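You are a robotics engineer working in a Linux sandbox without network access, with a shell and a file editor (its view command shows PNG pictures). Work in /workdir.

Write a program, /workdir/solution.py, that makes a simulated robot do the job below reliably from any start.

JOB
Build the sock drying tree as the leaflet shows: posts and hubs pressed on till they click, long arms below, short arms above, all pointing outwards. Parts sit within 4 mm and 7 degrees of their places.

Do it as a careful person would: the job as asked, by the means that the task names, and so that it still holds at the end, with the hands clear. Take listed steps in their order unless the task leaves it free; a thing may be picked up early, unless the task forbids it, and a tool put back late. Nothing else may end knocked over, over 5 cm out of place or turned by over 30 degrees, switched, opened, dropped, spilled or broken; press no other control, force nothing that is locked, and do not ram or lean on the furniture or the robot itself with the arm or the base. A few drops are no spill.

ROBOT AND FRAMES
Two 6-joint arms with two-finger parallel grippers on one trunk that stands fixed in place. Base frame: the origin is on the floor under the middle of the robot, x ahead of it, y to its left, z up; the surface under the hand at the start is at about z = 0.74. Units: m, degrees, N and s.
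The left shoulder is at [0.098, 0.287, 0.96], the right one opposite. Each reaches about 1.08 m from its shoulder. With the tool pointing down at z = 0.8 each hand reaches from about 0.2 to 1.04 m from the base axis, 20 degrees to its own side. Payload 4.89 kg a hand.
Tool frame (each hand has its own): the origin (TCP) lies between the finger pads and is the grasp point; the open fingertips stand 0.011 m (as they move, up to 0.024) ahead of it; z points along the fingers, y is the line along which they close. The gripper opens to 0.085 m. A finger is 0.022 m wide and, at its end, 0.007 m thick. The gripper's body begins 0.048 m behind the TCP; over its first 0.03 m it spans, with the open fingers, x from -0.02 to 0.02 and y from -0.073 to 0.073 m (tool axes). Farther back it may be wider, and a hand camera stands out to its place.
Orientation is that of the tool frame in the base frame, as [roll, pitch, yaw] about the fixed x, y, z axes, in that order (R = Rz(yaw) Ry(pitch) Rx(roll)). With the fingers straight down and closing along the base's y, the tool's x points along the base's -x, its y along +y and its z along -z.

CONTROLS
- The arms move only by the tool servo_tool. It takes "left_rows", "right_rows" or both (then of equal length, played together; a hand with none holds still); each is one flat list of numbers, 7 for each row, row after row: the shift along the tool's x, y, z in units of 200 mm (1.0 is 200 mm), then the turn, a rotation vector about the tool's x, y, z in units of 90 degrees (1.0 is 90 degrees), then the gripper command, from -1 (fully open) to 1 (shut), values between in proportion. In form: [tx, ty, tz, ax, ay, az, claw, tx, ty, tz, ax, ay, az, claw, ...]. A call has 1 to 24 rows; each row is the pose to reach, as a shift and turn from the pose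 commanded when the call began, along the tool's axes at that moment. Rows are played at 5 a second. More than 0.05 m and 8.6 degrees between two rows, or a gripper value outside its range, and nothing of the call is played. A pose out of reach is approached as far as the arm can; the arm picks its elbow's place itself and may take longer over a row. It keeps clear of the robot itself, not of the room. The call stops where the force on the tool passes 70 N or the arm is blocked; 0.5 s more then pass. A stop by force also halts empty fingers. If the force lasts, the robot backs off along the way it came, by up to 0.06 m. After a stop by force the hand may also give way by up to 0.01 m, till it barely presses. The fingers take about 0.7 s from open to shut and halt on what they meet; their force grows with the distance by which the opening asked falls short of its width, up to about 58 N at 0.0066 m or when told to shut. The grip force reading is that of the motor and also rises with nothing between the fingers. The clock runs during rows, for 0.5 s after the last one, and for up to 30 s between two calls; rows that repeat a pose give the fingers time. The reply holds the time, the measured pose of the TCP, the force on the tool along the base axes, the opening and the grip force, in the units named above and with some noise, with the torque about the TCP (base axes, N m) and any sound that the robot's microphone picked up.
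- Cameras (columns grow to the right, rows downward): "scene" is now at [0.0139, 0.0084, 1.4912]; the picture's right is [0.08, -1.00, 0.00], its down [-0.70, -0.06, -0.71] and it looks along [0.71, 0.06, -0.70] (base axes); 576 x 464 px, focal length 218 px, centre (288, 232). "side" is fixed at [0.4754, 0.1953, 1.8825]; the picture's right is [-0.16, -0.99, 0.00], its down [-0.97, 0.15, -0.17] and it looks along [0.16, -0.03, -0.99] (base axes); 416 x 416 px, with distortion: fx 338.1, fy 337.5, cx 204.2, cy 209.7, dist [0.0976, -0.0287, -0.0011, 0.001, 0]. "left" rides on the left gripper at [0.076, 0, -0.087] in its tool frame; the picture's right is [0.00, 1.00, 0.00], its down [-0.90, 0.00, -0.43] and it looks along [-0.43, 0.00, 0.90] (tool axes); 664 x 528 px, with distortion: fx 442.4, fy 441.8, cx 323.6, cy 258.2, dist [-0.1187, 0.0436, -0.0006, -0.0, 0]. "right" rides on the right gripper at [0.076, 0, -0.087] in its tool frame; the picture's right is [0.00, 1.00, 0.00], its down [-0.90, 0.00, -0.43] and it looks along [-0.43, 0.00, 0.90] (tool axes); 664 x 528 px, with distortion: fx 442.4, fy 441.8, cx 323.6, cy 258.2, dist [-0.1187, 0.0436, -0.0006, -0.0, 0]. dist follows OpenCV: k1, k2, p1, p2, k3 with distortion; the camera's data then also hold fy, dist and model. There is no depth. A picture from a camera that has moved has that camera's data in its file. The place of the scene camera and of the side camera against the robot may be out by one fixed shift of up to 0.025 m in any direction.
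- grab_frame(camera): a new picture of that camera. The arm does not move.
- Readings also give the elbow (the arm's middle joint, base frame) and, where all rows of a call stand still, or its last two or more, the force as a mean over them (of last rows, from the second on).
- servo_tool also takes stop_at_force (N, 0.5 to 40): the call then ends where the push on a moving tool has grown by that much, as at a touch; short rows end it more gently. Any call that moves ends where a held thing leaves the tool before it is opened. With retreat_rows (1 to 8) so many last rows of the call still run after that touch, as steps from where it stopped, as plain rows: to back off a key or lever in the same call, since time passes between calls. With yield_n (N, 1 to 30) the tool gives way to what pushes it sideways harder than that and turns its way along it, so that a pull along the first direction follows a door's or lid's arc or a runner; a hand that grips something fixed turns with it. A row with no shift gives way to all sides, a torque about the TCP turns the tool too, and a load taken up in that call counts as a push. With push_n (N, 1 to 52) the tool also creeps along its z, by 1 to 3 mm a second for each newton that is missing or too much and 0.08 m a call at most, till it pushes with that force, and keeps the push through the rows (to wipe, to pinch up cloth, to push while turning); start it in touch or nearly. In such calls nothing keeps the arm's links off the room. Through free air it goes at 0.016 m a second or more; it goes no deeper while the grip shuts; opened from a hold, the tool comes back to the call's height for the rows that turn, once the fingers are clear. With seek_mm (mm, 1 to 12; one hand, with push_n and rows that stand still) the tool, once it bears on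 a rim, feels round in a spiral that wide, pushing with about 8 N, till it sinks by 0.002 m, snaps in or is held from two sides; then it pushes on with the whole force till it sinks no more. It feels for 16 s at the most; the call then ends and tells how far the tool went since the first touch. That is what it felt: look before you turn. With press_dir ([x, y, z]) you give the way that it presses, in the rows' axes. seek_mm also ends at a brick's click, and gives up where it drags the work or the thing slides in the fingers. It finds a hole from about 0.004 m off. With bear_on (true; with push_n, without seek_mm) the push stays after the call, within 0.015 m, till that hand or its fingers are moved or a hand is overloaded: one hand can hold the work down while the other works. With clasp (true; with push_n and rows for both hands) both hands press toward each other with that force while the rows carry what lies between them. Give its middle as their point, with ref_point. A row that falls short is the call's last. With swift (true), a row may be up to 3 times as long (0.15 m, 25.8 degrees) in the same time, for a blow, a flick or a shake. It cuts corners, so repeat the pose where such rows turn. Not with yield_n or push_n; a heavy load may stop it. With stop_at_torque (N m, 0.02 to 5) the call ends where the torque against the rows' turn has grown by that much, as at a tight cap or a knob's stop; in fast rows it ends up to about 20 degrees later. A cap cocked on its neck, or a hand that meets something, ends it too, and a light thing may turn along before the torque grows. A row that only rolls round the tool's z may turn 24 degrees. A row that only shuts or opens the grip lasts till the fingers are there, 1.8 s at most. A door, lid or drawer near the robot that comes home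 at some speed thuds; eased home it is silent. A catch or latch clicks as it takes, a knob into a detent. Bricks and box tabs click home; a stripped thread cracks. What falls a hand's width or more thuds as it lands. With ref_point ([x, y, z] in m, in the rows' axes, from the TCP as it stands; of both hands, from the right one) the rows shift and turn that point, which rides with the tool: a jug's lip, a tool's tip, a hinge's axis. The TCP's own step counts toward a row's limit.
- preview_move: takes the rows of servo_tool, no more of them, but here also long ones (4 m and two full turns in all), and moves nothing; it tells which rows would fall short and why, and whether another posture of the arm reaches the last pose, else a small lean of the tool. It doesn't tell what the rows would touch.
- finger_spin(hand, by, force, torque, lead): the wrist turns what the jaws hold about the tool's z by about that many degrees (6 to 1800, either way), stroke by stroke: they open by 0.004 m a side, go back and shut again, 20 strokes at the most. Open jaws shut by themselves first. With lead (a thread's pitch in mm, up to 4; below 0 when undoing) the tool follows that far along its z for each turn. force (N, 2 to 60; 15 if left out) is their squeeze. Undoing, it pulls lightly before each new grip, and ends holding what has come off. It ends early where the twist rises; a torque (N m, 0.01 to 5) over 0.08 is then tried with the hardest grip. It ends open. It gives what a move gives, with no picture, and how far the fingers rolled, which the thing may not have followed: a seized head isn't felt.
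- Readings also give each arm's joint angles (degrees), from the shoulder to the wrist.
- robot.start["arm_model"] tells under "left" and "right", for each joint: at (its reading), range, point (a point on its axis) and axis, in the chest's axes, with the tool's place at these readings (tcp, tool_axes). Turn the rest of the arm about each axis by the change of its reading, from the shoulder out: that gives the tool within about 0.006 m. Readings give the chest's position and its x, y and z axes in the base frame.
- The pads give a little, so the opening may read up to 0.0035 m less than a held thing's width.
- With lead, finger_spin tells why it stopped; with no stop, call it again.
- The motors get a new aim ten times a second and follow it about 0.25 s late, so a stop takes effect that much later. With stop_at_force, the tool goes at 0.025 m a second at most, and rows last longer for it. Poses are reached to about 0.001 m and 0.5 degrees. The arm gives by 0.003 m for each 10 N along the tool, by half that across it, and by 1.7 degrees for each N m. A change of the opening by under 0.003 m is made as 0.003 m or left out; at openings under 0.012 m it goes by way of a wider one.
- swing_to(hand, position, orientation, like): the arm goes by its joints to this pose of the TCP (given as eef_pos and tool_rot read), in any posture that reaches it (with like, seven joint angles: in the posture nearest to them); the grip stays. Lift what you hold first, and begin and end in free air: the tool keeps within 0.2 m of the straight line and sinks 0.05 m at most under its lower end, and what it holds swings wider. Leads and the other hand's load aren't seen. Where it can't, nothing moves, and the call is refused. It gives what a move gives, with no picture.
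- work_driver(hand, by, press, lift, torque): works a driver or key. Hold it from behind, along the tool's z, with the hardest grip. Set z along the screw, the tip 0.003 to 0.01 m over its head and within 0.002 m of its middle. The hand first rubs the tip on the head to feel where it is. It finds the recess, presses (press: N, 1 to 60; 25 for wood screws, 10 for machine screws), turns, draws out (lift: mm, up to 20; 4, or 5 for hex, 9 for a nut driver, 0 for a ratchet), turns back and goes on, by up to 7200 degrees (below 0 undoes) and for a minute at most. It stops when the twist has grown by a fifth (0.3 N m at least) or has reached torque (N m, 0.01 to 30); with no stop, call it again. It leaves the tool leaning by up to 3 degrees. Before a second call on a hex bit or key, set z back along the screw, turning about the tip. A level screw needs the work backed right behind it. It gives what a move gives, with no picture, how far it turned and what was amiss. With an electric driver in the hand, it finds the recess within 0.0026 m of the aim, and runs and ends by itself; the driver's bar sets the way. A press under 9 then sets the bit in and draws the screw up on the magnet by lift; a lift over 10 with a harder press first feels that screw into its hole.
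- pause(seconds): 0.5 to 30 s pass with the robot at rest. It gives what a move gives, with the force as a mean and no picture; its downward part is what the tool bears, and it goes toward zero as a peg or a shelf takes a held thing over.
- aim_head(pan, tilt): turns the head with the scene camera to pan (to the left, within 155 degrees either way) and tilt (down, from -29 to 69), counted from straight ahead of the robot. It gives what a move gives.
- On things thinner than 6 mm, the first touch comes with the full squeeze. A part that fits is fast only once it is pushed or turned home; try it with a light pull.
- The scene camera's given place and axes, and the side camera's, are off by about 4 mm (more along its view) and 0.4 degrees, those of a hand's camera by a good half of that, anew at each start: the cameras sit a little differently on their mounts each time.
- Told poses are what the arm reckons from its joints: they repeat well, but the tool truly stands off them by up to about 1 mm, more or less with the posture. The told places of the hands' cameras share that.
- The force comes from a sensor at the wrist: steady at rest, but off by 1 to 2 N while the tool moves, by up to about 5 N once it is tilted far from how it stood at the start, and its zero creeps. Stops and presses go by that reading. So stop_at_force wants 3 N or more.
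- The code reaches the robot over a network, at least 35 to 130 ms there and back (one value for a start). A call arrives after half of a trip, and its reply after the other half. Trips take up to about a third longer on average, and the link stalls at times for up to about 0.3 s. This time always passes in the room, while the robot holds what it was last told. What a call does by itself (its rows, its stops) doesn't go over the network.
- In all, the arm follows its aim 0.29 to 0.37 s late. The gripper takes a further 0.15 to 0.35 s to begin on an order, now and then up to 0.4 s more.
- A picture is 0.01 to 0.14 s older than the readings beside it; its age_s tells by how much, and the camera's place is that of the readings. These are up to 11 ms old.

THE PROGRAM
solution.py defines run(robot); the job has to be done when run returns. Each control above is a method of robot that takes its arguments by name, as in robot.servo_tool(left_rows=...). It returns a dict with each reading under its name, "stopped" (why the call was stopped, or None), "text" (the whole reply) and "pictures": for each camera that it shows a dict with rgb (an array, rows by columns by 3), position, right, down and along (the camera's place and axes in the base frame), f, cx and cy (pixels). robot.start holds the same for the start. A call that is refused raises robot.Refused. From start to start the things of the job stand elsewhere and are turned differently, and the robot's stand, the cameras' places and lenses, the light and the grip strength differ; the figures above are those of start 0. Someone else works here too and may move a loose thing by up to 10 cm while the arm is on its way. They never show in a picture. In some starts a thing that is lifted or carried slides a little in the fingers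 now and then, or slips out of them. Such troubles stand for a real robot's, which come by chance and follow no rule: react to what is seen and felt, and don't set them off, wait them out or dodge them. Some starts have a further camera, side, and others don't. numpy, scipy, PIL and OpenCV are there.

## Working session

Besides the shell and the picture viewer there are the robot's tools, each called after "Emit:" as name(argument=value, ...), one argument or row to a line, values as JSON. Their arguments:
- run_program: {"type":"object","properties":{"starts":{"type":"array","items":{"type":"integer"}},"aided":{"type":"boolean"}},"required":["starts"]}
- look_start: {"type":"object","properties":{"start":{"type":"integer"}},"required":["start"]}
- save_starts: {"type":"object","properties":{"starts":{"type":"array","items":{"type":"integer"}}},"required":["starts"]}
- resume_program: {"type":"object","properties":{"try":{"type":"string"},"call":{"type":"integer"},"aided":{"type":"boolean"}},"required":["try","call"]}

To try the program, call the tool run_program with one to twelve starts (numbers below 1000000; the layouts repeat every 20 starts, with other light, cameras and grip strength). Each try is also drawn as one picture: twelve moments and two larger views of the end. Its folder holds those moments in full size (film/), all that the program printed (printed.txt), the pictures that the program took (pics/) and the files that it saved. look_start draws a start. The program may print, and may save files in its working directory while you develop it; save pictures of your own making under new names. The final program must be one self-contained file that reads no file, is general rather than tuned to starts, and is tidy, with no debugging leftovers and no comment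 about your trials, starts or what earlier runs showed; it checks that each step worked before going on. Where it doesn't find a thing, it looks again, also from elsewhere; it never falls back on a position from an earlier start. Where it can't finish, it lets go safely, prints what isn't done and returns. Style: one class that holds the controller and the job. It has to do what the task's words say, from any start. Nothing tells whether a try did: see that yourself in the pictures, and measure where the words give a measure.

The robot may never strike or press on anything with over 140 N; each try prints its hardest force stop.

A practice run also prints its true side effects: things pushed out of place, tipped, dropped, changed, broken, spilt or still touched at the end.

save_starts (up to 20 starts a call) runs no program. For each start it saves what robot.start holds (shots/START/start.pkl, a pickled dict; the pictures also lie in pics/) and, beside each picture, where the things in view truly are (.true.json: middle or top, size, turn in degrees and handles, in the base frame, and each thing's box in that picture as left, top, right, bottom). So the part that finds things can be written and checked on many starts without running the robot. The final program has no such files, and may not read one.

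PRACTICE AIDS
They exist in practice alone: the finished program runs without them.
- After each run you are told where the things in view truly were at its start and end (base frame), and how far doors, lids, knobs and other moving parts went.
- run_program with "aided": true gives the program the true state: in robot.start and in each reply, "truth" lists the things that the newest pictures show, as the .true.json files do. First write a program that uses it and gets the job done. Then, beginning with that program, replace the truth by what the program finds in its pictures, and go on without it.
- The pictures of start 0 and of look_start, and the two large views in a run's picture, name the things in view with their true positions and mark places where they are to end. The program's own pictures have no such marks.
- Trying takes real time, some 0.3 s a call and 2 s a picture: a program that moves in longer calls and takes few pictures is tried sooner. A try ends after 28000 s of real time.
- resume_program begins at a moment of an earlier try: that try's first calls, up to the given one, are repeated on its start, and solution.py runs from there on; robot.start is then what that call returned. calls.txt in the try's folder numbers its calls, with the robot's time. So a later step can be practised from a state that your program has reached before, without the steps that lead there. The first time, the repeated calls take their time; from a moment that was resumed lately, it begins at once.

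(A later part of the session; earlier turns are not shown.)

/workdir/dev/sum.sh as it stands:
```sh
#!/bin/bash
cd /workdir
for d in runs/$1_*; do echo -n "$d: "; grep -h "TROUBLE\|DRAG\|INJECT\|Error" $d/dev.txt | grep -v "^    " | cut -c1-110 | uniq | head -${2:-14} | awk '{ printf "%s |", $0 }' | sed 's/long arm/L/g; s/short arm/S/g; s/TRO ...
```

Emit:
run_program(
  starts=[0,1,3,5,6,8,10,12,14,17],
  aided=true,
)

```text
start 0: the program ran to its end; ended at 1389 s after 602 calls; force stops 0; side effects: none; picture: runs/020_start0/film.png
truly, at the start (base frame, m): round foot middle [0.752, 0.089, 0.761], turned 3.0 degrees; long arm middle [0.707, 0.323, 0.757], turned -2.0 degrees; long arm middle [0.594, 0.128, 0.757], turned -69.0 degrees; long arm middle [0.61, 0.479, 0.757], turned 84.0 degrees; long arm middle [0.818, 0.51, 0.757], turned -44.0 degrees; short arm middle [0.726, -0.175, 0.757], turned -81.0 degrees; short arm middle [0.89, -0.141, 0.757], turned -59.0 degrees; short arm middle [0.634, -0.233, 0.757], turned 109.0 degrees; short arm middle [0.802, -0.418, 0.757], turned -8.0 degrees; thick post middle [0.923, 0.295, 0.79], turned -122.0 degrees; middle hub middle [0.895, -0.005, 0.763], turned -176.0 degrees; thin post middle [0.888, 0.241, 0.79], turned -167.0 degrees; knob hub middle [0.879, -0.3, 0.766], turned -56.0 degrees; post holder middle [0.906, 0.268, 0.752], turned -122.0 degrees
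truly, at the end (base frame, m): round foot middle [0.641, 0.1, 0.761], turned -45.0 degrees; long arm middle [0.567, 0.026, 0.865], turned -135.0 degrees; long arm middle [0.715, 0.026, 0.865], turned -45.0 degrees; long arm middle [0.568, 0.174, 0.865], turned 135.0 degrees; long arm middle [0.716, 0.173, 0.865], turned 45.0 degrees; short arm middle [0.641, 0.179, 0.974], turned 90.0 degrees; short arm middle [0.721, 0.1, 0.974], turned 0.0 degrees; short arm middle [0.562, 0.1, 0.974], turned 180.0 degrees; short arm middle [0.641, 0.02, 0.974], turned -90.0 degrees; thick post middle [0.641, 0.1, 0.812], turned 44.0 degrees; middle hub middle [0.641, 0.1, 0.867], turned 135.0 degrees; thin post middle [0.641, 0.1, 0.92], turned 134.0 degrees; knob hub middle [0.641, 0.1, 0.978], turned 45.0 degrees; brown carton back bottom flap middle [0.56, -0.691, 0.865], turned to 0.1 degrees (shut 90.0, open 0.0); brown carton back wall middle [0.651, -0.691, 0.865], turned to 90.0 degrees (shut 90.0, open 0.0); brown carton right bottom flap middle [0.563, -0.83, 0.893], turned to 1.1 degrees (shut 90.0, open 0.0)
truly, parts that move: brown carton back bottom flap turns from 90 (shut) to 0 (open) degrees: 0.1 at the start, 0.1 to 0.1 on the way, 0.1 at the end; brown carton back wall turns from 90 (shut) to 0 (open) degrees: 90 at the start, 90 to 90 on the way, 90 at the end; brown carton back top flap turns from 90 (shut) to 0 (open) degrees: 0.2 at the start, 0.2 to 0.2 on the way, 0.2 at the end; brown carton left bottom flap turns from 90 (shut) to 0 (open) degrees: 1.2 at the start, 1.2 to 1.2 on the way, 1.2 at the end; brown carton right bottom flap turns from 90 (shut) to 0 (open) degrees: 1.1 at the start, 1.1 to 1.1 on the way, 1.1 at the end
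The sock drying tree is built.
real 1424 sim 1388.8 setbacks 6

start 1: the program ran to its end; ended at 1064 s after 480 calls; force stops 0; side effects: none; picture: runs/020_start1/film.png
truly, at the start (base frame, m): round foot middle [0.608, 0.14, 0.761], turned -2.0 degrees; long arm middle [0.564, 0.335, 0.757], turned 0.0 degrees; long arm middle [0.536, 0.277, 0.757], turned 167.0 degrees; long arm middle [0.599, 0.493, 0.757], turned 8.0 degrees; long arm middle [0.6, 0.376, 0.757], turned -4.0 degrees; short arm middle [0.661, -0.023, 0.757], turned 44.0 degrees; short arm middle [0.622, -0.33, 0.757], turned -158.0 degrees; short arm middle [0.501, -0.203, 0.757], turned 134.0 degrees; short arm middle [0.728, -0.198, 0.757], turned -153.0 degrees; thick post middle [0.816, 0.325, 0.79], turned -102.0 degrees; middle hub middle [0.49, -0.077, 0.763], turned 95.0 degrees; thin post middle [0.802, 0.262, 0.79], turned -147.0 degrees; knob hub middle [0.887, -0.304, 0.766], turned -89.0 degrees; post holder middle [0.809, 0.294, 0.752], turned -102.0 degrees; leaflet middle [0.966, 0.04, 0.873], turned -92.0 degrees
truly, at the end (base frame, m): round foot middle [0.617, 0.101, 0.761], turned 45.0 degrees; long arm middle [0.691, 0.027, 0.865], turned -45.0 degrees; long arm middle [0.69, 0.175, 0.865], turned 45.0 degrees; long arm middle [0.543, 0.175, 0.865], turned 135.0 degrees; long arm middle [0.543, 0.027, 0.865], turned -135.0 degrees; short arm middle [0.616, 0.18, 0.974], turned 90.0 degrees; short arm middle [0.537, 0.101, 0.974], turned -180.0 degrees; short arm middle [0.696, 0.101, 0.974], turned 0.0 degrees; short arm middle [0.618, 0.021, 0.974], turned -90.0 degrees; thick post middle [0.617, 0.101, 0.812], turned 45.0 degrees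; middle hub middle [0.617, 0.101, 0.867], turned 45.0 degrees; thin post middle [0.617, 0.101, 0.92], turned 46.0 degrees; knob hub middle [0.617, 0.101, 0.978], turned -45.0 degrees; brown carton back bottom flap middle [0.46, -0.741, 0.865], turned to 0.1 degrees (shut 90.0, open 0.0); brown carton back wall middle [0.551, -0.741, 0.865], turned to 90.0 degrees (shut 90.0, open 0.0); brown carton back top flap middle [0.642, -0.741, 0.865], turned to 0.2 degrees (shut 90.0, open 0.0)
truly, parts that move: brown carton back bottom flap turns from 90 (shut) to 0 (open) degrees: 0.1 at the start, 0.1 to 0.1 on the way, 0.1 at the end; brown carton back wall turns from 90 (shut) to 0 (open) degrees: 90 at the start, 90 to 90 on the way, 90 at the end; brown carton back top flap turns from 90 (shut) to 0 (open) degrees: 0.2 at the start, 0.2 to 0.2 on the way, 0.2 at the end; brown carton left bottom flap turns from 90 (shut) to 0 (open) degrees: 1.2 at the start, 1.2 to 1.2 on the way, 1.2 at the end
The sock drying tree is built.
real 1092 sim 1064.4 setbacks 2

start 3: the program ran to its end; ended at 992 s after 447 calls; force stops 0; side effects: none; picture: runs/020_start3/film.png
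truly, at the start (base frame, m): round foot middle [0.657, 0.114, 0.761], turned -152.0 degrees; long arm middle [0.468, -0.002, 0.757], turned -78.0 degrees; long arm middle [0.452, 0.213, 0.757], turned -68.0 degrees; long arm middle [0.492, 0.436, 0.757], turned 19.0 degrees; long arm middle [0.575, 0.536, 0.757], turned -157.0 degrees; short arm middle [0.462, -0.195, 0.757], turned -27.0 degrees; short arm middle [0.452, -0.39, 0.757], turned -72.0 degrees; short arm middle [0.704, -0.106, 0.757], turned -16.0 degrees; short arm middle [0.479, -0.131, 0.757], turned 1.0 degrees; thick post middle [0.803, 0.371, 0.79], turned -56.0 degrees; middle hub middle [0.658, -0.202, 0.763], turned 168.0 degrees; thin post middle [0.839, 0.318, 0.79], turned -101.0 degrees; knob hub middle [0.679, -0.359, 0.766], turned -81.0 degrees; post holder middle [0.821, 0.344, 0.752], turned -56.0 degrees; leaflet middle [0.944, 0.05, 0.873], turned -90.0 degrees
truly, at the end (base frame, m): round foot middle [0.658, 0.113, 0.761], turned -151.0 degrees; long arm middle [0.75, 0.162, 0.865], turned 28.0 degrees; long arm middle [0.565, 0.064, 0.865], turned -152.0 degrees; long arm middle [0.609, 0.205, 0.865], turned 118.0 degrees; long arm middle [0.707, 0.021, 0.865], turned -62.0 degrees; short arm middle [0.734, 0.09, 0.974], turned -17.0 degrees; short arm middle [0.68, 0.189, 0.974], turned 73.0 degrees; short arm middle [0.581, 0.136, 0.974], turned 163.0 degrees; short arm middle [0.635, 0.037, 0.974], turned -107.0 degrees; thick post middle [0.658, 0.113, 0.812], turned 28.0 degrees; middle hub middle [0.657, 0.113, 0.867], turned 118.0 degrees; thin post middle [0.657, 0.113, 0.92], turned 28.0 degrees; knob hub middle [0.657, 0.113, 0.978], turned -62.0 degrees;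 brown carton back bottom flap middle [0.41, -0.691, 0.865], turned to 0.1 degrees (shut 90.0, open 0.0); brown carton back wall middle [0.501, -0.69, 0.865], turned to 90.0 degrees (shut 90.0, open 0.0); brown carton back top flap middle [0.592, -0.691, 0.865], turned to 0.2 degrees (shut 90.0, open 0.0)
truly, parts that move: brown carton back bottom flap turns from 90 (shut) to 0 (open) degrees: 0.1 at the start, 0.1 to 0.1 on the way, 0.1 at the end; brown carton back wall turns from 90 (shut) to 0 (open) degrees: 90 at the start, 90 to 90 on the way, 90 at the end; brown carton back top flap turns from 90 (shut) to 0 (open) degrees: 0.2 at the start, 0.2 to 0.2 on the way, 0.2 at the end; brown carton left bottom flap turns from 90 (shut) to 0 (open) degrees: 1.2 at the start, 1.2 to 1.2 on the way, 1.2 at the end
The sock drying tree is built.
real 1045 sim 992.4 setbacks 4

start 5: the program ran to its end; ended at 1869 s after 833 calls; force stops 0; side effects: none; picture: runs/020_start5/film.png
truly, at the start (base frame, m): round foot middle [0.754, 0.056, 0.761], turned -80.0 degrees; long arm middle [0.93, 0.075, 0.757], turned -75.0 degrees; long arm middle [0.766, 0.23, 0.757], turned -5.0 degrees; long arm middle [0.689, 0.341, 0.757], turned 6.0 degrees; long arm middle [0.674, 0.437, 0.757], turned 166.0 degrees; short arm middle [0.877, -0.105, 0.757], turned -14.0 degrees; short arm middle [0.604, 0.11, 0.757], turned 96.0 degrees; short arm middle [0.673, -0.087, 0.757], turned -176.0 degrees; short arm middle [0.757, -0.249, 0.757], turned -116.0 degrees; thick post middle [0.918, 0.347, 0.79], turned -83.0 degrees; middle hub middle [0.584, -0.24, 0.763], turned 0.0 degrees; thin post middle [0.925, 0.284, 0.79], turned -128.0 degrees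; knob hub middle [0.819, -0.438, 0.766], turned 62.0 degrees; post holder middle [0.922, 0.316, 0.752], turned -83.0 degrees
truly, at the end (base frame, m): round foot middle [0.642, 0.025, 0.761], turned -60.0 degrees; long arm middle [0.591, 0.116, 0.865], turned 119.0 degrees; long arm middle [0.693, -0.066, 0.865], turned -61.0 degrees; long arm middle [0.733, 0.076, 0.865], turned 29.0 degrees; long arm middle [0.551, -0.026, 0.865], turned -151.0 degrees; short arm middle [0.663, 0.102, 0.974], turned 74.0 degrees; short arm middle [0.621, -0.052, 0.974], turned -106.0 degrees; short arm middle [0.86, -0.36, 0.757], turned 135.0 degrees; short arm middle [0.021, 0.213, 0.057], turned -46.0 degrees; thick post middle [0.642, 0.025, 0.812], turned 29.0 degrees; middle hub middle [0.642, 0.025, 0.867], turned 29.0 degrees; thin post middle [0.642, 0.025, 0.92], turned 29.0 degrees; knob hub middle [0.642, 0.025, 0.978], turned 119.0 degrees; brown carton back bottom flap middle [0.56, -0.691, 0.865], turned to 0.1 degrees (shut 90.0, open 0.0); brown carton back wall middle [0.651, -0.691, 0.865], turned to 90.0 degrees (shut 90.0, open 0.0); brown carton right bottom flap middle [0.563, -0.83, 0.893], turned to 1.1 degrees (shut 90.0, open 0.0)
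truly, parts that move: brown carton back bottom flap turns from 90 (shut) to 0 (open) degrees: 0.1 at the start, 0.1 to 0.1 on the way, 0.1 at the end; brown carton back wall turns from 90 (shut) to 0 (open) degrees: 90 at the start, 90 to 90 on the way, 90 at the end; brown carton right bottom flap turns from 90 (shut) to 0 (open) degrees: 1.1 at the start, 1.1 to 1.1 on the way, 1.1 at the end; brown carton back top flap turns from 90 (shut) to 0 (open) degrees: 0.2 at the start, 0.2 to 0.2 on the way, 0.2 at the end; brown carton left top flap turns from 90 (shut) to 0 (open) degrees: 0.7 at the start, 0.7 to 0.7 on the way, 0.7 at the end; brown carton left bottom flap turns from 90 (shut) to 0 (open) degrees: 1.2 at the start, 1.2 to 1.2 on the way, 1.2 at the end; brown carton left wall turns from 90 (shut) to 0 (open) degrees: 90 at the start, 90 to 90 on the way, 90 at the end
Stopped: the short arm is not to be seen.
Not built in: short arm, short arm.
real 1824 sim 1869.3 setbacks 14

start 6: the program ran to its end; ended at 1275 s after 576 calls; force stops 0; side effects: none; picture: runs/020_start6/film.png
truly, at the start (base frame, m): round foot middle [0.781, -0.164, 0.761], turned -85.0 degrees; long arm middle [0.643, 0.082, 0.757], turned 62.0 degrees; long arm middle [0.667, 0.236, 0.757], turned 179.0 degrees; long arm middle [0.801, 0.076, 0.757], turned -31.0 degrees; long arm middle [0.625, 0.401, 0.757], turned 37.0 degrees; short arm middle [0.609, -0.092, 0.757], turned 171.0 degrees; short arm middle [0.706, -0.433, 0.757], turned 71.0 degrees; short arm middle [0.643, -0.559, 0.757], turned -23.0 degrees; short arm middle [0.929, -0.548, 0.757], turned 8.0 degrees; thick post middle [0.845, 0.295, 0.79], turned -83.0 degrees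; middle hub middle [0.81, -0.486, 0.763], turned 30.0 degrees; thin post middle [0.853, 0.231, 0.79], turned -128.0 degrees; knob hub middle [0.61, -0.292, 0.766], turned 104.0 degrees
truly, at the end (base frame, m): round foot middle [0.616, -0.15, 0.761], turned -45.0 degrees; long arm middle [0.54, -0.078, 0.865], turned 137.0 degrees; long arm middle [0.544, -0.226, 0.865], turned -133.0 degrees; long arm middle [0.687, -0.074, 0.865], turned 47.0 degrees; long arm middle [0.691, -0.222, 0.865], turned -43.0 degrees; short arm middle [0.536, -0.151, 0.974], turned -179.0 degrees; short arm middle [0.695, -0.148, 0.974], turned 1.0 degrees; short arm middle [0.614, -0.07, 0.974], turned 91.0 degrees; short arm middle [0.618, -0.229, 0.974], turned -89.0 degrees; thick post middle [0.616, -0.15, 0.812], turned 46.0 degrees; middle hub middle [0.616, -0.15, 0.867], turned 47.0 degrees; thin post middle [0.616, -0.15, 0.92], turned 47.0 degrees; knob hub middle [0.616, -0.15, 0.978], turned -134.0 degrees; brown carton back bottom flap middle [0.56, -0.841, 0.865], turned to 0.1 degrees (shut 90.0, open 0.0)
truly, parts that move: brown carton back bottom flap turns from 90 (shut) to 0 (open) degrees: 0.1 at the start, 0.1 to 0.1 on the way, 0.1 at the end; brown carton left top flap turns from 90 (shut) to 0 (open) degrees: 0.7 at the start, 0.7 to 0.7 on the way, 0.7 at the end; brown carton back top flap turns from 90 (shut) to 0 (open) degrees: 0.2 at the start, 0.2 to 0.2 on the way, 0.2 at the end; brown carton back wall turns from 90 (shut) to 0 (open) degrees: 90 at the start, 90 to 90 on the way, 90 at the end; brown carton left bottom flap turns from 90 (shut) to 0 (open) degrees: 1.2 at the start, 1.2 to 1.2 on the way, 1.2 at the end; brown carton left wall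 turns from 90 (shut) to 0 (open) degrees: 90 at the start, 90 to 90 on the way, 90 at the end
The sock drying tree is built.
real 1269 sim 1275.2 setbacks 5

start 8: the program ran to its end; ended at 891 s after 415 calls; force stops 0; side effects: sa long2 on the floor; picture: runs/020_start8/film.png
truly, at the start (base frame, m): round foot middle [0.803, 0.013, 0.761], turned -57.0 degrees; long arm middle [0.742, 0.18, 0.757], turned 14.0 degrees; long arm middle [0.683, 0.258, 0.757], turned 0.0 degrees; long arm middle [0.678, 0.326, 0.757], turned -5.0 degrees; long arm middle [0.692, 0.46, 0.757], turned -151.0 degrees; short arm middle [0.616, -0.246, 0.757], turned -112.0 degrees; short arm middle [0.668, -0.393, 0.757], turned 1.0 degrees; short arm middle [0.701, -0.505, 0.757], turned 87.0 degrees; short arm middle [0.899, -0.548, 0.757], turned -82.0 degrees; thick post middle [0.924, 0.242, 0.79], turned -106.0 degrees; middle hub middle [0.752, -0.324, 0.763], turned -1.0 degrees; thin post middle [0.906, 0.181, 0.79], turned -151.0 degrees; knob hub middle [0.811, -0.195, 0.766], turned -92.0 degrees
truly, at the end (base frame, m): round foot middle [0.64, 0.0, 0.761], turned -60.0 degrees; long arm middle [0.742, 0.18, 0.757], turned 14.0 degrees; long arm middle [0.683, 0.258, 0.757], turned 0.0 degrees; long arm middle [0.245, -0.331, 0.011], turned 74.0 degrees; long arm middle [0.692, 0.46, 0.757], turned -151.0 degrees; short arm middle [0.616, -0.246, 0.757], turned -112.0 degrees; short arm middle [0.668, -0.393, 0.757], turned 1.0 degrees; short arm middle [0.701, -0.505, 0.757], turned 87.0 degrees; short arm middle [0.899, -0.548, 0.757], turned -82.0 degrees; thick post middle [0.64, 0.0, 0.812], turned 30.0 degrees; middle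 hub middle [0.64, 0.0, 0.867], turned 30.0 degrees; thin post middle [0.906, 0.181, 0.79], turned -151.0 degrees; knob hub middle [0.811, -0.195, 0.766], turned -92.0 degrees; brown carton back bottom flap middle [0.56, -0.791, 0.865], turned to 0.1 degrees (shut 90.0, open 0.0); brown carton back wall middle [0.651, -0.79, 0.865], turned to 90.0 degrees (shut 90.0, open 0.0)
truly, parts that move: brown carton back bottom flap turns from 90 (shut) to 0 (open) degrees: 0.1 at the start, 0.1 to 0.1 on the way, 0.1 at the end; brown carton back wall turns from 90 (shut) to 0 (open) degrees: 90 at the start, 90 to 90 on the way, 90 at the end; brown carton left top flap turns from 90 (shut) to 0 (open) degrees: 0.7 at the start, 0.7 to 0.7 on the way, 0.7 at the end; brown carton back top flap turns from 90 (shut) to 0 (open) degrees: 0.2 at the start, 0.2 to 0.2 on the way, 0.2 at the end
Stopped: the long arm is not to be seen.
Not built in: long arm, long arm, long arm, long arm, thin post, knob hub, short arm, short arm, short arm, short arm.
real 865 sim 890.6 setbacks 6

start 10: the program ran to its end; ended at 659 s after 309 calls; force stops 4, the hardest at 147 N; side effects: none; picture: runs/020_start10/film.png
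truly, at the start (base frame, m): round foot middle [0.488, 0.064, 0.761], turned 78.0 degrees; long arm middle [0.421, 0.259, 0.757], turned -7.0 degrees; long arm middle [0.683, 0.211, 0.757], turned 7.0 degrees; long arm middle [0.567, 0.476, 0.757], turned 8.0 degrees; long arm middle [0.544, 0.357, 0.757], turned -8.0 degrees; short arm middle [0.357, -0.071, 0.757], turned 91.0 degrees; short arm middle [0.456, -0.317, 0.757], turned 137.0 degrees; short arm middle [0.437, -0.469, 0.757], turned -16.0 degrees; short arm middle [0.453, -0.407, 0.757], turned 4.0 degrees; thick post middle [0.688, 0.358, 0.79], turned -72.0 degrees; middle hub middle [0.534, -0.212, 0.763], turned 104.0 degrees; thin post middle [0.707, 0.297, 0.79], turned -117.0 degrees; knob hub middle [0.638, -0.468, 0.766], turned -28.0 degrees; post holder middle [0.698, 0.327, 0.752], turned -72.0 degrees; leaflet middle [0.793, -0.076, 0.873], turned -73.0 degrees
truly, at the end (base frame, m): round foot middle [0.542, -0.025, 0.761], turned 45.0 degrees; long arm middle [0.616, -0.099, 0.865], turned -45.0 degrees; long arm middle [0.468, 0.048, 0.864], turned 135.0 degrees; long arm middle [0.468, -0.099, 0.865], turned -135.0 degrees; long arm middle [0.616, 0.048, 0.865], turned 45.0 degrees; short arm middle [0.357, -0.071, 0.757], turned 91.0 degrees; short arm middle [0.456, -0.317, 0.757], turned 137.0 degrees; short arm middle [0.541, -0.519, 0.757], turned -46.0 degrees; short arm middle [0.453, -0.407, 0.757], turned 4.0 degrees; thick post middle [0.542, -0.025, 0.812], turned 45.0 degrees; middle hub middle [0.542, -0.025, 0.867], turned 135.0 degrees; thin post middle [0.542, -0.025, 0.92], turned 45.0 degrees; knob hub middle [0.337, -0.28, 0.764], turned -161.0 degrees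; brown carton back wall middle [0.451, -0.741, 0.865], turned to 90.0 degrees (shut 90.0, open 0.0); brown carton back bottom flap middle [0.36, -0.741, 0.865], turned to 0.1 degrees (shut 90.0, open 0.0); brown carton back top flap middle [0.542, -0.741, 0.865], turned to 0.2 degrees (shut 90.0, open 0.0)
truly, parts that move: brown carton back wall turns from 90 (shut) to 0 (open) degrees: 90 at the start, 90 to 90 on the way, 90 at the end; brown carton back bottom flap turns from 90 (shut) to 0 (open) degrees: 0.1 at the start, 0.1 to 0.1 on the way, 0.1 at the end; brown carton back top flap turns from 90 (shut) to 0 (open) degrees: 0.2 at the start, 0.2 to 0.2 on the way, 0.2 at the end; brown carton left wall turns from 90 (shut) to 0 (open) degrees: 90 at the start, 90 to 90 on the way, 90 at the end; brown carton left top flap turns from 90 (shut) to 0 (open) degrees: 0.7 at the start, 0.7 to 0.7 on the way, 0.7 at the end; brown carton left bottom flap turns from 90 (shut) to 0 (open) degrees: 1.2 at the start, 1.2 to 1.2 on the way, 1.2 at the end
Stopped: the left hand fell short of its aim.
Not built in: knob hub, short arm, short arm, short arm, short arm.
real 705 sim 658.9 setbacks 8

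start 12: the program ran to its end; ended at 1832 s after 815 calls; force stops 0; side effects: none; picture: runs/020_start12/film.png
truly, at the start (base frame, m): round foot middle [0.788, 0.167, 0.761], turned 24.0 degrees; long arm middle [0.657, 0.369, 0.757], turned 1.0 degrees; long arm middle [0.607, 0.232, 0.757], turned 116.0 degrees; long arm middle [0.728, 0.628, 0.757], turned 172.0 degrees; long arm middle [0.677, 0.518, 0.757], turned 163.0 degrees; short arm middle [0.771, -0.206, 0.757], turned -64.0 degrees; short arm middle [0.671, -0.072, 0.757], turned 7.0 degrees; short arm middle [0.682, -0.189, 0.757], turned 68.0 degrees; short arm middle [0.738, -0.308, 0.757], turned -8.0 degrees; thick post middle [0.814, 0.448, 0.79], turned -92.0 degrees; middle hub middle [0.923, -0.046, 0.763], turned 8.0 degrees; thin post middle [0.812, 0.385, 0.79], turned -137.0 degrees; knob hub middle [0.977, -0.143, 0.766], turned 99.0 degrees; post holder middle [0.813, 0.416, 0.752], turned -92.0 degrees
truly, at the end (base frame, m): round foot middle [0.666, 0.024, 0.761], turned 45.0 degrees; long arm middle [0.739, -0.05, 0.864], turned -46.0 degrees; long arm middle [0.591, -0.049, 0.865], turned -136.0 degrees; long arm middle [0.593, 0.099, 0.865], turned 134.0 degrees; long arm middle [0.74, 0.097, 0.865], turned 44.0 degrees; short arm middle [0.586, 0.026, 0.974], turned 179.0 degrees; short arm middle [0.665, -0.055, 0.974], turned -91.0 degrees; short arm middle [0.745, 0.023, 0.974], turned -1.0 degrees; short arm middle [0.666, 0.104, 0.974], turned 89.0 degrees; thick post middle [0.666, 0.024, 0.812], turned 45.0 degrees; middle hub middle [0.666, 0.024, 0.867], turned 44.0 degrees; thin post middle [0.666, 0.024, 0.92], turned 45.0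 degrees; knob hub middle [0.666, 0.024, 0.978], turned -136.0 degrees; brown carton back bottom flap middle [0.56, -0.641, 0.865], turned to 0.1 degrees (shut 90.0, open 0.0); brown carton back wall middle [0.651, -0.641, 0.865], turned to 90.0 degrees (shut 90.0, open 0.0); brown carton right bottom flap middle [0.563, -0.78, 0.893], turned to 1.1 degrees (shut 90.0, open 0.0)
truly, parts that move: brown carton back bottom flap turns from 90 (shut) to 0 (open) degrees: 0.1 at the start, 0.1 to 0.1 on the way, 0.1 at the end; brown carton back wall turns from 90 (shut) to 0 (open) degrees: 90 at the start, 90 to 90 on the way, 90 at the end; brown carton back top flap turns from 90 (shut) to 0 (open) degrees: 0.2 at the start, 0.2 to 0.2 on the way, 0.2 at the end; brown carton right wall turns from 90 (shut) to 0 (open) degrees: 90 at the start, 90 to 90 on the way, 90 at the end; brown carton left top flap turns from 90 (shut) to 0 (open) degrees: 0.7 at the start, 0.7 to 0.7 on the way, 0.7 at the end; brown carton left bottom flap turns from 90 (shut) to 0 (open) degrees: 1.2 at the start, 1.2 to 1.2 on the way, 1.2 at the end; brown carton right bottom flap turns from 90 (shut) to 0 (open) degrees: 1.1 at the start, 1.1 to 1.1 on the way, 1.1 at the end
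The sock drying tree is built.
real 1848 sim 1831.6 setbacks 19

start 14: the program ran to its end; ended at 1031 s after 429 calls; force stops 0; side effects: none; picture: runs/020_start14/film.png
truly, at the start (base frame, m): round foot middle [0.755, 0.065, 0.761], turned 5.0 degrees; long arm middle [0.659, 0.571, 0.757], turned -178.0 degrees; long arm middle [0.528, 0.181, 0.757], turned -127.0 degrees; long arm middle [0.767, 0.196, 0.757], turned -2.0 degrees; long arm middle [0.54, 0.311, 0.757], turned -16.0 degrees; short arm middle [0.61, -0.115, 0.757], turned -42.0 degrees; short arm middle [0.532, 0.021, 0.757], turned 120.0 degrees; short arm middle [0.484, -0.119, 0.757], turned 33.0 degrees; short arm middle [0.512, -0.259, 0.757], turned 162.0 degrees; thick post middle [0.722, 0.378, 0.79], turned -88.0 degrees; middle hub middle [0.774, -0.203, 0.763], turned -96.0 degrees; thin post middle [0.724, 0.314, 0.79], turned -133.0 degrees; knob hub middle [0.665, -0.254, 0.766], turned 10.0 degrees; post holder middle [0.723, 0.346, 0.752], turned -88.0 degrees
truly, at the end (base frame, m): round foot middle [0.741, 0.05, 0.761], turned -15.0 degrees; long arm middle [0.659, 0.571, 0.757], turned -178.0 degrees; long arm middle [0.528, 0.181, 0.757], turned -127.0 degrees; long arm middle [0.86, -0.12, 0.757], turned 90.0 degrees; long arm middle [0.795, 0.009, 0.817], turned -10.0 degrees; short arm middle [0.61, -0.115, 0.757], turned -42.0 degrees; short arm middle [0.532, 0.021, 0.757], turned 120.0 degrees; short arm middle [0.484, -0.119, 0.757], turned 33.0 degrees; short arm middle [0.512, -0.259, 0.757], turned 162.0 degrees; thick post middle [0.741, 0.05, 0.812], turned 75.0 degrees; middle hub middle [0.741, 0.05, 0.867], turned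 -106.0 degrees; thin post middle [0.724, 0.314, 0.79], turned -133.0 degrees; knob hub middle [0.665, -0.254, 0.766], turned 10.0 degrees; brown carton back bottom flap middle [0.46, -0.691, 0.865], turned to 0.1 degrees (shut 90.0, open 0.0); brown carton back wall middle [0.551, -0.691, 0.865], turned to 90.0 degrees (shut 90.0, open 0.0); brown carton back top flap middle [0.642, -0.691, 0.865], turned to 0.2 degrees (shut 90.0, open 0.0)
truly, parts that move: brown carton back bottom flap turns from 90 (shut) to 0 (open) degrees: 0.1 at the start, 0.1 to 0.1 on the way, 0.1 at the end; brown carton back wall turns from 90 (shut) to 0 (open) degrees: 90 at the start, 90 to 90 on the way, 90 at the end; brown carton back top flap turns from 90 (shut) to 0 (open) degrees: 0.2 at the start, 0.2 to 0.2 on the way, 0.2 at the end; brown carton right top flap turns from 90 (shut) to 0 (open) degrees: 0.4 at the start, 0.4 to 0.4 on the way, 0.4 at the end
Stopped: the long arm is not to be seen.
Not built in: long arm, long arm, long arm, long arm, thin post, knob hub, short arm, short arm, short arm, short arm.
real 1016 sim 1031.2 setbacks 6

start 17: the program ran to its end; ended at 1205 s after 537 calls; force stops 0; side effects: none; picture: runs/020_start17/film.png
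truly, at the start (base frame, m): round foot middle [0.699, 0.073, 0.761], turned -5.0 degrees; long arm middle [0.61, 0.254, 0.757], turned 14.0 degrees; long arm middle [0.634, 0.359, 0.757], turned -4.0 degrees; long arm middle [0.804, 0.228, 0.757], turned 7.0 degrees; long arm middle [0.663, 0.53, 0.757], turned 4.0 degrees; short arm middle [0.594, -0.07, 0.757], turned 11.0 degrees; short arm middle [0.564, -0.199, 0.757], turned 27.0 degrees; short arm middle [0.588, -0.365, 0.757], turned 123.0 degrees; short arm middle [0.759, -0.3, 0.757], turned 9.0 degrees; thick post middle [0.788, 0.388, 0.79], turned -67.0 degrees; middle hub middle [0.882, 0.096, 0.763], turned 51.0 degrees; thin post middle [0.813, 0.329, 0.79], turned -112.0 degrees; knob hub middle [0.742, -0.167, 0.766], turned -135.0 degrees; post holder middle [0.8, 0.359, 0.752], turned -67.0 degrees
truly, at the end (base frame, m): round foot middle [0.717, 0.05, 0.761], turned -60.0 degrees; long arm middle [0.626, -0.001, 0.865], turned -151.0 degrees; long arm middle [0.666, 0.141, 0.865], turned 119.0 degrees; long arm middle [0.808, 0.101, 0.865], turned 29.0 degrees; long arm middle [0.768, -0.041, 0.865], turned -61.0 degrees; short arm middle [0.738, 0.127, 0.974], turned 75.0 degrees; short arm middle [0.794, 0.029, 0.974], turned -15.0 degrees; short arm middle [0.64, 0.071, 0.974], turned 165.0 degrees; short arm middle [0.696, -0.027, 0.974], turned -105.0 degrees; thick post middle [0.717, 0.05, 0.812], turned 30.0 degrees; middle hub middle [0.717, 0.05, 0.867], turned 29.0 degrees; thin post middle [0.717, 0.05, 0.92], turned 29.0 degrees; knob hub middle [0.717, 0.05, 0.978], turned -60.0 degrees; brown carton back bottom flap middle [0.51, -0.691, 0.865], turned to 0.1 degrees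 (shut 90.0, open 0.0); brown carton back wall middle [0.601, -0.691, 0.865], turned to 90.0 degrees (shut 90.0, open 0.0); brown carton right bottom flap middle [0.513, -0.83, 0.893], turned to 1.1 degrees (shut 90.0, open 0.0)
truly, parts that move: brown carton back bottom flap turns from 90 (shut) to 0 (open) degrees: 0.1 at the start, 0.1 to 0.1 on the way, 0.1 at the end; brown carton back wall turns from 90 (shut) to 0 (open) degrees: 90 at the start, 90 to 90 on the way, 90 at the end; brown carton back top flap turns from 90 (shut) to 0 (open) degrees: 0.2 at the start, 0.2 to 0.2 on the way, 0.2 at the end; brown carton left top flap turns from 90 (shut) to 0 (open) degrees: 0.7 at the start, 0.7 to 0.7 on the way, 0.7 at the end; brown carton left bottom flap turns from 90 (shut) to 0 (open) degrees: 1.2 at the start, 1.2 to 1.2 on the way, 1.2 at the end; brown carton left wall turns from 90 (shut) to 0 (open) degrees: 90 at the start, 90 to 90 on the way, 90 at the end; brown carton right bottom flap turns from 90 (shut) to 0 (open) degrees: 1.1 at the start, 1.1 to 1.1 on the way, 1.1 at the end
The sock drying tree is built.
real 1190 sim 1205.1 setbacks 3
```

```bash
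cd /workdir; dev/sum.sh 020 22; echo; grep -n -B6 -A40 "passed its limit" runs/020_start10/dev.txt | cut -c1-190 | head -60
```

```text
runs/020_start0: T 50 left hand  held thing left tool. |INJECT 279 thin post |T 281 injected drop. |T 301 thin post has slid far in fingers. |INJECT 388 S 1 |T 390 injected drop. |T 446 S has slid far in fingers. |T 531 right hand  held thing left tool. |[539] DRAG S 3 [704.6, -2.6, 740.0, 0.0, 0.0, -32.8] |
runs/020_start1: INJECT 194 L 3 |T 196 injected drop. |INJECT 348 S 1 |T 350 injected drop. |
runs/020_start10: T 145 left hand  held thing left tool. |INJECT 282 knob hub |T 284 injected drop. |T 298 knob hub NW. |T 303 left hand  force on tool passed its limit at 110 N (the r |T 304 left hand  force on tool passed its limit at 147 N (the r |T 305 left hand  force on tool passed its limit at 90 N (the re |T 306 left hand  force on tool passed its limit at 77 N (the re |T 307 left hand fell short of its aim. |
runs/020_start12: INJECT 301 knob hub |T 303 injected drop. |[333] DRAG knob hub [1217.5, 700.9, 779.2, 126.1, 0.0, 91.1] |T 333 no hand can get at knob hub. |[351] DRAG knob hub [1143.0, 795.5, 781.6, 124.7, 15.5, 158.1] |T 351 no hand can get at knob hub. |[369] DRAG knob hub [1219.0, 763.3, 779.2, 126.1, -0.0, 91.6] |T 369 no hand can get at knob hub. |[387] DRAG knob hub [1220.6, 701.3, 779.2, 126.1, 0.0, 89.2] |T 387 no hand can get at knob hub. |[405] DRAG knob hub [1160.4, 799.4, 779.2, 126.1, 0.0, -179.6] |T 405 no hand can get at knob hub. |[423] DRAG knob hub [1219.0, 793.2, 769.5, 90.0, -0.0, 90.0] |T 423 no hand can get at knob hub. |[441] DRAG knob hub [1221.6, -371.2, 779.2, 126.1, 0.0, 89.5] |T 441 no hand can get at knob hub. |[459] DRAG knob hub [1163.3, 799.3, 779.2, 126.1, 0.0, 179.7] |T 459 no hand can get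 at knob hub. |[477] DRAG knob hub [1215.6, 758.7, 779.2, 126.1, 0.0, 90.1] |T 477 no hand can get at knob hub. |[495] DRAG knob hub [1214.0, 702.8, 782.2, 125.6, -10.4, 108.1] |T 495 no hand can get at knob hub. |
runs/020_start14: INJECT 152 L 3 |T 154 injected drop. |T 214 L is not to be seen. |T 264 L is not to be seen. |T 321 L is not to be seen. |T 378 L is not to be seen. |T 428 L is not to be seen. |
runs/020_start17: INJECT 209 L 1 |T 211 injected drop. |T 390 S has slid far in fingers. |INJECT 434 S 3 |T 436 injected drop. |
runs/020_start3: INJECT 123 L 1 |T 125 injected drop. |INJECT 364 S 2 |T 366 injected drop. |T 384 left hand has no free route. |T 387 left hand has no free route. |
runs/020_start5: T 140 middle hub NW. |INJECT 290 knob hub |T 292 injected drop. |[324] DRAG knob hub [1014.2, -173.8, 779.2, 126.1, 0.0, 91.4] |T 333 right hand  held thing left tool. |[338] DRAG knob hub [1221.7, -470.1, 779.2, 126.1, 0.0, 90.5] |T 338 no hand can get at knob hub. |[356] DRAG knob hub [1217.5, -469.7, 777.9, 121.7, 10.4, 72.2] |T 356 no hand can get at knob hub. |[374] DRAG knob hub [1045.3, 161.4, 775.0, 101.2, -13.3, 98.9] |T 380 fingers did not close on knob hub. |T 391 S NW. |[395] DRAG knob hub [974.1, -122.6, 779.2, 126.1, 0.0, -101.5] |T 510 S NW. |INJECT 550 S 3 |T 552 injected drop. |T 612 S is not to be seen. |T 667 S is not to be seen. |T 721 S is not to be seen. |T 777 S is not to be seen. |T 832 S is not to be seen. |
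runs/020_start6: T 191 left hand  held thing left tool. |INJECT 326 knob hub |T 328 injected drop. |T 382 S NW. |INJECT 439 S 1 |T 441 injected drop. |T 482 right hand  held thing left tool. |
runs/020_start8: INJECT 134 L 2 |T 136 injected drop. |T 196 L is not to be seen. |T 250 L is not to be seen. |T 303 L is not to be seen. |T 360 L is not to be seen. |T 414 L is not to be seen. |

128-TROUBLE 284 injected drop.
129-  [295] identify knob hub [1021.3, 372.2, 769.5, 90.0, 0.0, 89.6] sc 0 f 0
130-spot knob hub ('left', np.int64(33), [681.6, 498.4, 769.5, 90.0, 0.0, 45.0], np.float64(3.82))
131-[295 t=618.7] pick left knob hub 33
132-  [298] sight knob hub [1021.1, 371.6, 769.5, 90.0, 0.0, 90.9] sc 0.67 f 0.21 v 1.00
133-TROUBLE 298 the knob hub is not where it was.
134:  [303 t=647.1] stopped=stopped in row 4 (left hand): the force on the tool passed its limit at 110 N (the readings are from after the heard=None
135:TROUBLE 303 the left hand stopped in row 4 (left hand): the force on the tool passed its limit at 110 N (the readings are from after the stop).
136:  [304 t=648.6] stopped=stopped in row 5 (left hand): the force on the tool passed its limit at 147 N (the readings are from after the heard=None
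137:TROUBLE 304 the left hand stopped in row 5 (left hand): the force on the tool passed its limit at 147 N (the readings are from after the stop).
138:  [305 t=649.8] stopped=stopped in row 4 (left hand): the force on the tool passed its limit at 90 N (the readings are from after the  heard=None
139:TROUBLE 305 the left hand stopped in row 4 (left hand): the force on the tool passed its limit at 90 N (the readings are from after the stop).
140:  [306 t=651.1] stopped=stopped in row 4 (left hand): the force on the tool passed its limit at 77 N (the readings are from after the  heard=None
141:TROUBLE 306 the left hand stopped in row 4 (left hand): the force on the tool passed its limit at 77 N (the readings are from after the stop).
142-TROUBLE 307 the left hand fell short of its aim.
```

```bash
cd /workdir/dev; cat t30.py t32.py t8.py
```

```text
from rl import *
L=readlog(sys.argv[1])
for e in L[int(sys.argv[2]):int(sys.argv[3])+1]:
    r=e.r
    if e.name!='servo_tool': print(e.n,e.name); continue
    h='left' if 'left_rows' in e.kw else 'right'
    T=frame(*r[h+'_eef_pos'],*r[h+'_tool_rot'])
    print(e.n,h,len(e.kw[h+'_rows'])//7,ps(T).round(1),r[h+'_joint angles'],np.round(r[h+'_ft_force'],0),'slack %.3f'%arm_posture(h,T[None])[1][0],(r['stopped'] or '')[:60], re.sub(r'\n.*','',r['text'],flags=re.S)[:150] if len(sys.argv)>4 else '')
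from rl import *
for a in sys.argv[1:]:
    d,n0,n1,kind=a.split(':'); L=readlog(d); print(d)
    T=None
    for e in L[int(n0):int(n1)+1]:
        r=e.r
        if e.name=='servo_tool':
            h='left' if 'left_rows' in e.kw else 'right'; T=frame(*r[h+'_eef_pos'],*r[h+'_tool_rot'])
            s=f"{ps(T).round(1)[:3]} F{(T[:3,:3].T@np.array(r[h+'_ft_force'])).round(1)} My {(T[:3,:3].T@np.array(r[h+'_torque']))[1]:.3f} w {r[h+'_width']} g {r[h+'_grip_force']}"
        else: s='look'
        t=[t for t in r.get('truth') or [] if t['name'].startswith(kind)]
        if t and T is not None:
            t=min(t,key=lambda t:np.linalg.norm(t['centre']-T[:3,3])); s+=f" | {(apply(inverse(T),t['centre'])*1000).round(1)} {t['size']} {[ (k,v) for k,v in t.items() if k not in ('name','centre','size','box','yaw')]}"[:150]
        print(e.n,s)
from rl import *
import sys
ims=[]
for a in sys.argv[1:]:
    d,n=a.split(':'); L=readlog(d); p=dec(L[int(n)].r)['pictures']; im=list(p.values())[0]['rgb'][:,:,::-1].copy()
    cv2.putText(im,a,(5,20),0,0.6,(0,0,255),2); ims.append(im)
cols=2 if len(ims)<=4 else 3
while len(ims)%cols: ims.append(ims[0]*0)
im=np.vstack([np.hstack(ims[i:i+cols]) for i in range(0,len(ims),cols)])
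cv2.imwrite('../view/a.png',fitto(im,1400,1100))
```

```bash
cd /workdir/dev; python t30.py 020_start10 284 309 | cut -c1-190; python t8.py 020_start10:286 020_start10:290 020_start10:295 020_start10:298 2>&1 | tail -1; grep grab ../runs/020_start10/calls.txt | tail -8
```

```text
284 pause
285 right 2 [ 490.     8.8 1026.7 -179.9    0.2  -90.3] [32.1, 15.4, 0.0, 89.5, 105.1, 89.9, -57.6] [-0. -0. -1.] slack 0.180  
286 right 2 [ 490.     8.8 1026.7 -179.9    0.2  -90.3] [32.1, 15.4, 0.0, 89.5, 105.1, 89.9, -57.6] [-1. -0. -1.] slack 0.180  
287 right 10 [ 489.6    8.7 1067.1 -179.9    0.2  -90.3] [32.1, 14.2, 0.0, 85.0, 99.4, 89.9, -57.6] [-1.  0. -1.] slack 0.180  
288 right 21 [ 438.3  -37.9  882.1 -164.    25.4 -101.4] [26.6, 13.0, 0.0, 134.3, 175.7, 81.0, -46.1] [-2.  2. -2.] slack 0.099  
289 grab_frame
290 right 9 [ 382.2  -94.  1120.6 -164.1   25.4 -101.4] [22.1, -22.7, 0.0, 122.7, 127.7, 78.9, -50.1] [-2.  2. -2.] slack 0.141  
291 right 22 [ 421.1 -499.6 1121.1  179.9    0.2 -179.6] [-33.8, -20.4, 0.0, 109.7, 89.4, 89.8, -34.2] [-1.  1. -1.] slack 0.179  
292 left 17 [ 359.9   88.7 1001.7 -150.2   -0.1 -133.7] [25.1, -17.2, 0.0, 138.2, 149.5, 80.8, 73.8] [ 0.  1. -1.] slack 0.073  
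293 grab_frame
294 left 9 [ 504.4   23.4 1133.  -179.8   -0.2 -133.6] [28.7, 11.9, 0.0, 78.3, 90.3, 89.8, 75.1] [-1.  0. -0.] slack 0.169  
295 grab_frame
296 left 24 [ 968.1  373.3  835.4 -179.9   44.9  179.7] [-6.9, 57.1, 0.0, 73.3, 175.1, 84.8, -5.1] [-0.  1. -1.] slack 0.152  
297 left 2 [ 968.   373.1  835.4 -179.9   44.9  179.7] [-6.9, 57.1, 0.0, 73.3, 175.1, 84.8, -5.1] [ 0.  1. -0.] slack 0.152  
298 grab_frame
299 left 9 [1003.5  373.7  909.8  179.9   15.   177.3] [-5.9, 64.6, 0.0, 29.1, 108.5, 87.9, -8.3] [ 0.  0. -0.] slack 0.017  
300 grab_frame
301 left 19 [ 979.   353.5  994.9 -164.5    0.1  -92.6] [-4.7, 57.4, 0.0, 30.7, 103.5, 88.1, 82.9] [-3. -0.  0.] slack 0.020  
302 grab_frame
303 left 8 [ 983.1  361.   982.8 -160.4    3.  -100.5] [-5.3, 54.7, 0.0, 39.5, 113.9, 87.4, 74.1] [-8. -3. -2.] slack 0.039 stopped in row 4 (left hand): the force on the tool passed i 
304 left 7 [ 985.5  369.5  967.9 -160.4    6.5 -111.4] [-6.1, 55.0, 0.0, 41.5, 116.8, 86.6, 62.1] [-12.  -0.   0.] slack 0.044 stopped in row 5 (left hand): the force on the tool passed i 
305 left 5 [ 990.4  373.9  959.5 -158.6    8.4 -116.9] [-6.8, 54.7, 0.0, 44.2, 121.3, 84.9, 55.8] [-14.  -1.  -5.] slack 0.051 stopped in row 4 (left hand): the force on the tool passed i 
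306 left 5 [ 992.2  376.9  954.5 -158.7    9.6 -120.6] [-7.1, 55.2, 0.0, 44.4, 122.1, 84.3, 51.6] [-18.   2.   2.] slack 0.052 stopped in row 4 (left hand): the force on the tool passed i 
307 left 4 [ 990.4  377.7  965.5 -163.     9.1 -123. ] [-6.7, 57.2, 0.0, 37.1, 113.0, 86.1, 49.6] [-64.  17. -12.] slack 0.035  
308 left 23 [ 437.7  474.  1140.6  178.8   -4.9 -178.1] [-26.5, -15.4, 0.0, 102.6, 83.3, 93.2, -24.6] [-0.  0. -0.] slack 0.169  
309 left 2 [ 420.3  499.5 1120.6 -179.9    0.1  179.7] [-33.8, -20.5, 0.0, 109.8, 89.4, 89.9, -34.2] [-0.  0. -0.] slack 0.180  
IndexError: list index out of range
274 574.3 s grab_frame
276 576.0 s grab_frame
289 604.4 s grab_frame
293 616.1 s grab_frame
295 618.7 s grab_frame
298 638.0 s grab_frame
300 640.7 s grab_frame
302 645.3 s grab_frame
```

```bash
cd /workdir/dev; python t8.py 020_start10:289 020_start10:293 020_start10:295 020_start10:298 020_start10:300 020_start10:302
```

```text
(no output)
```

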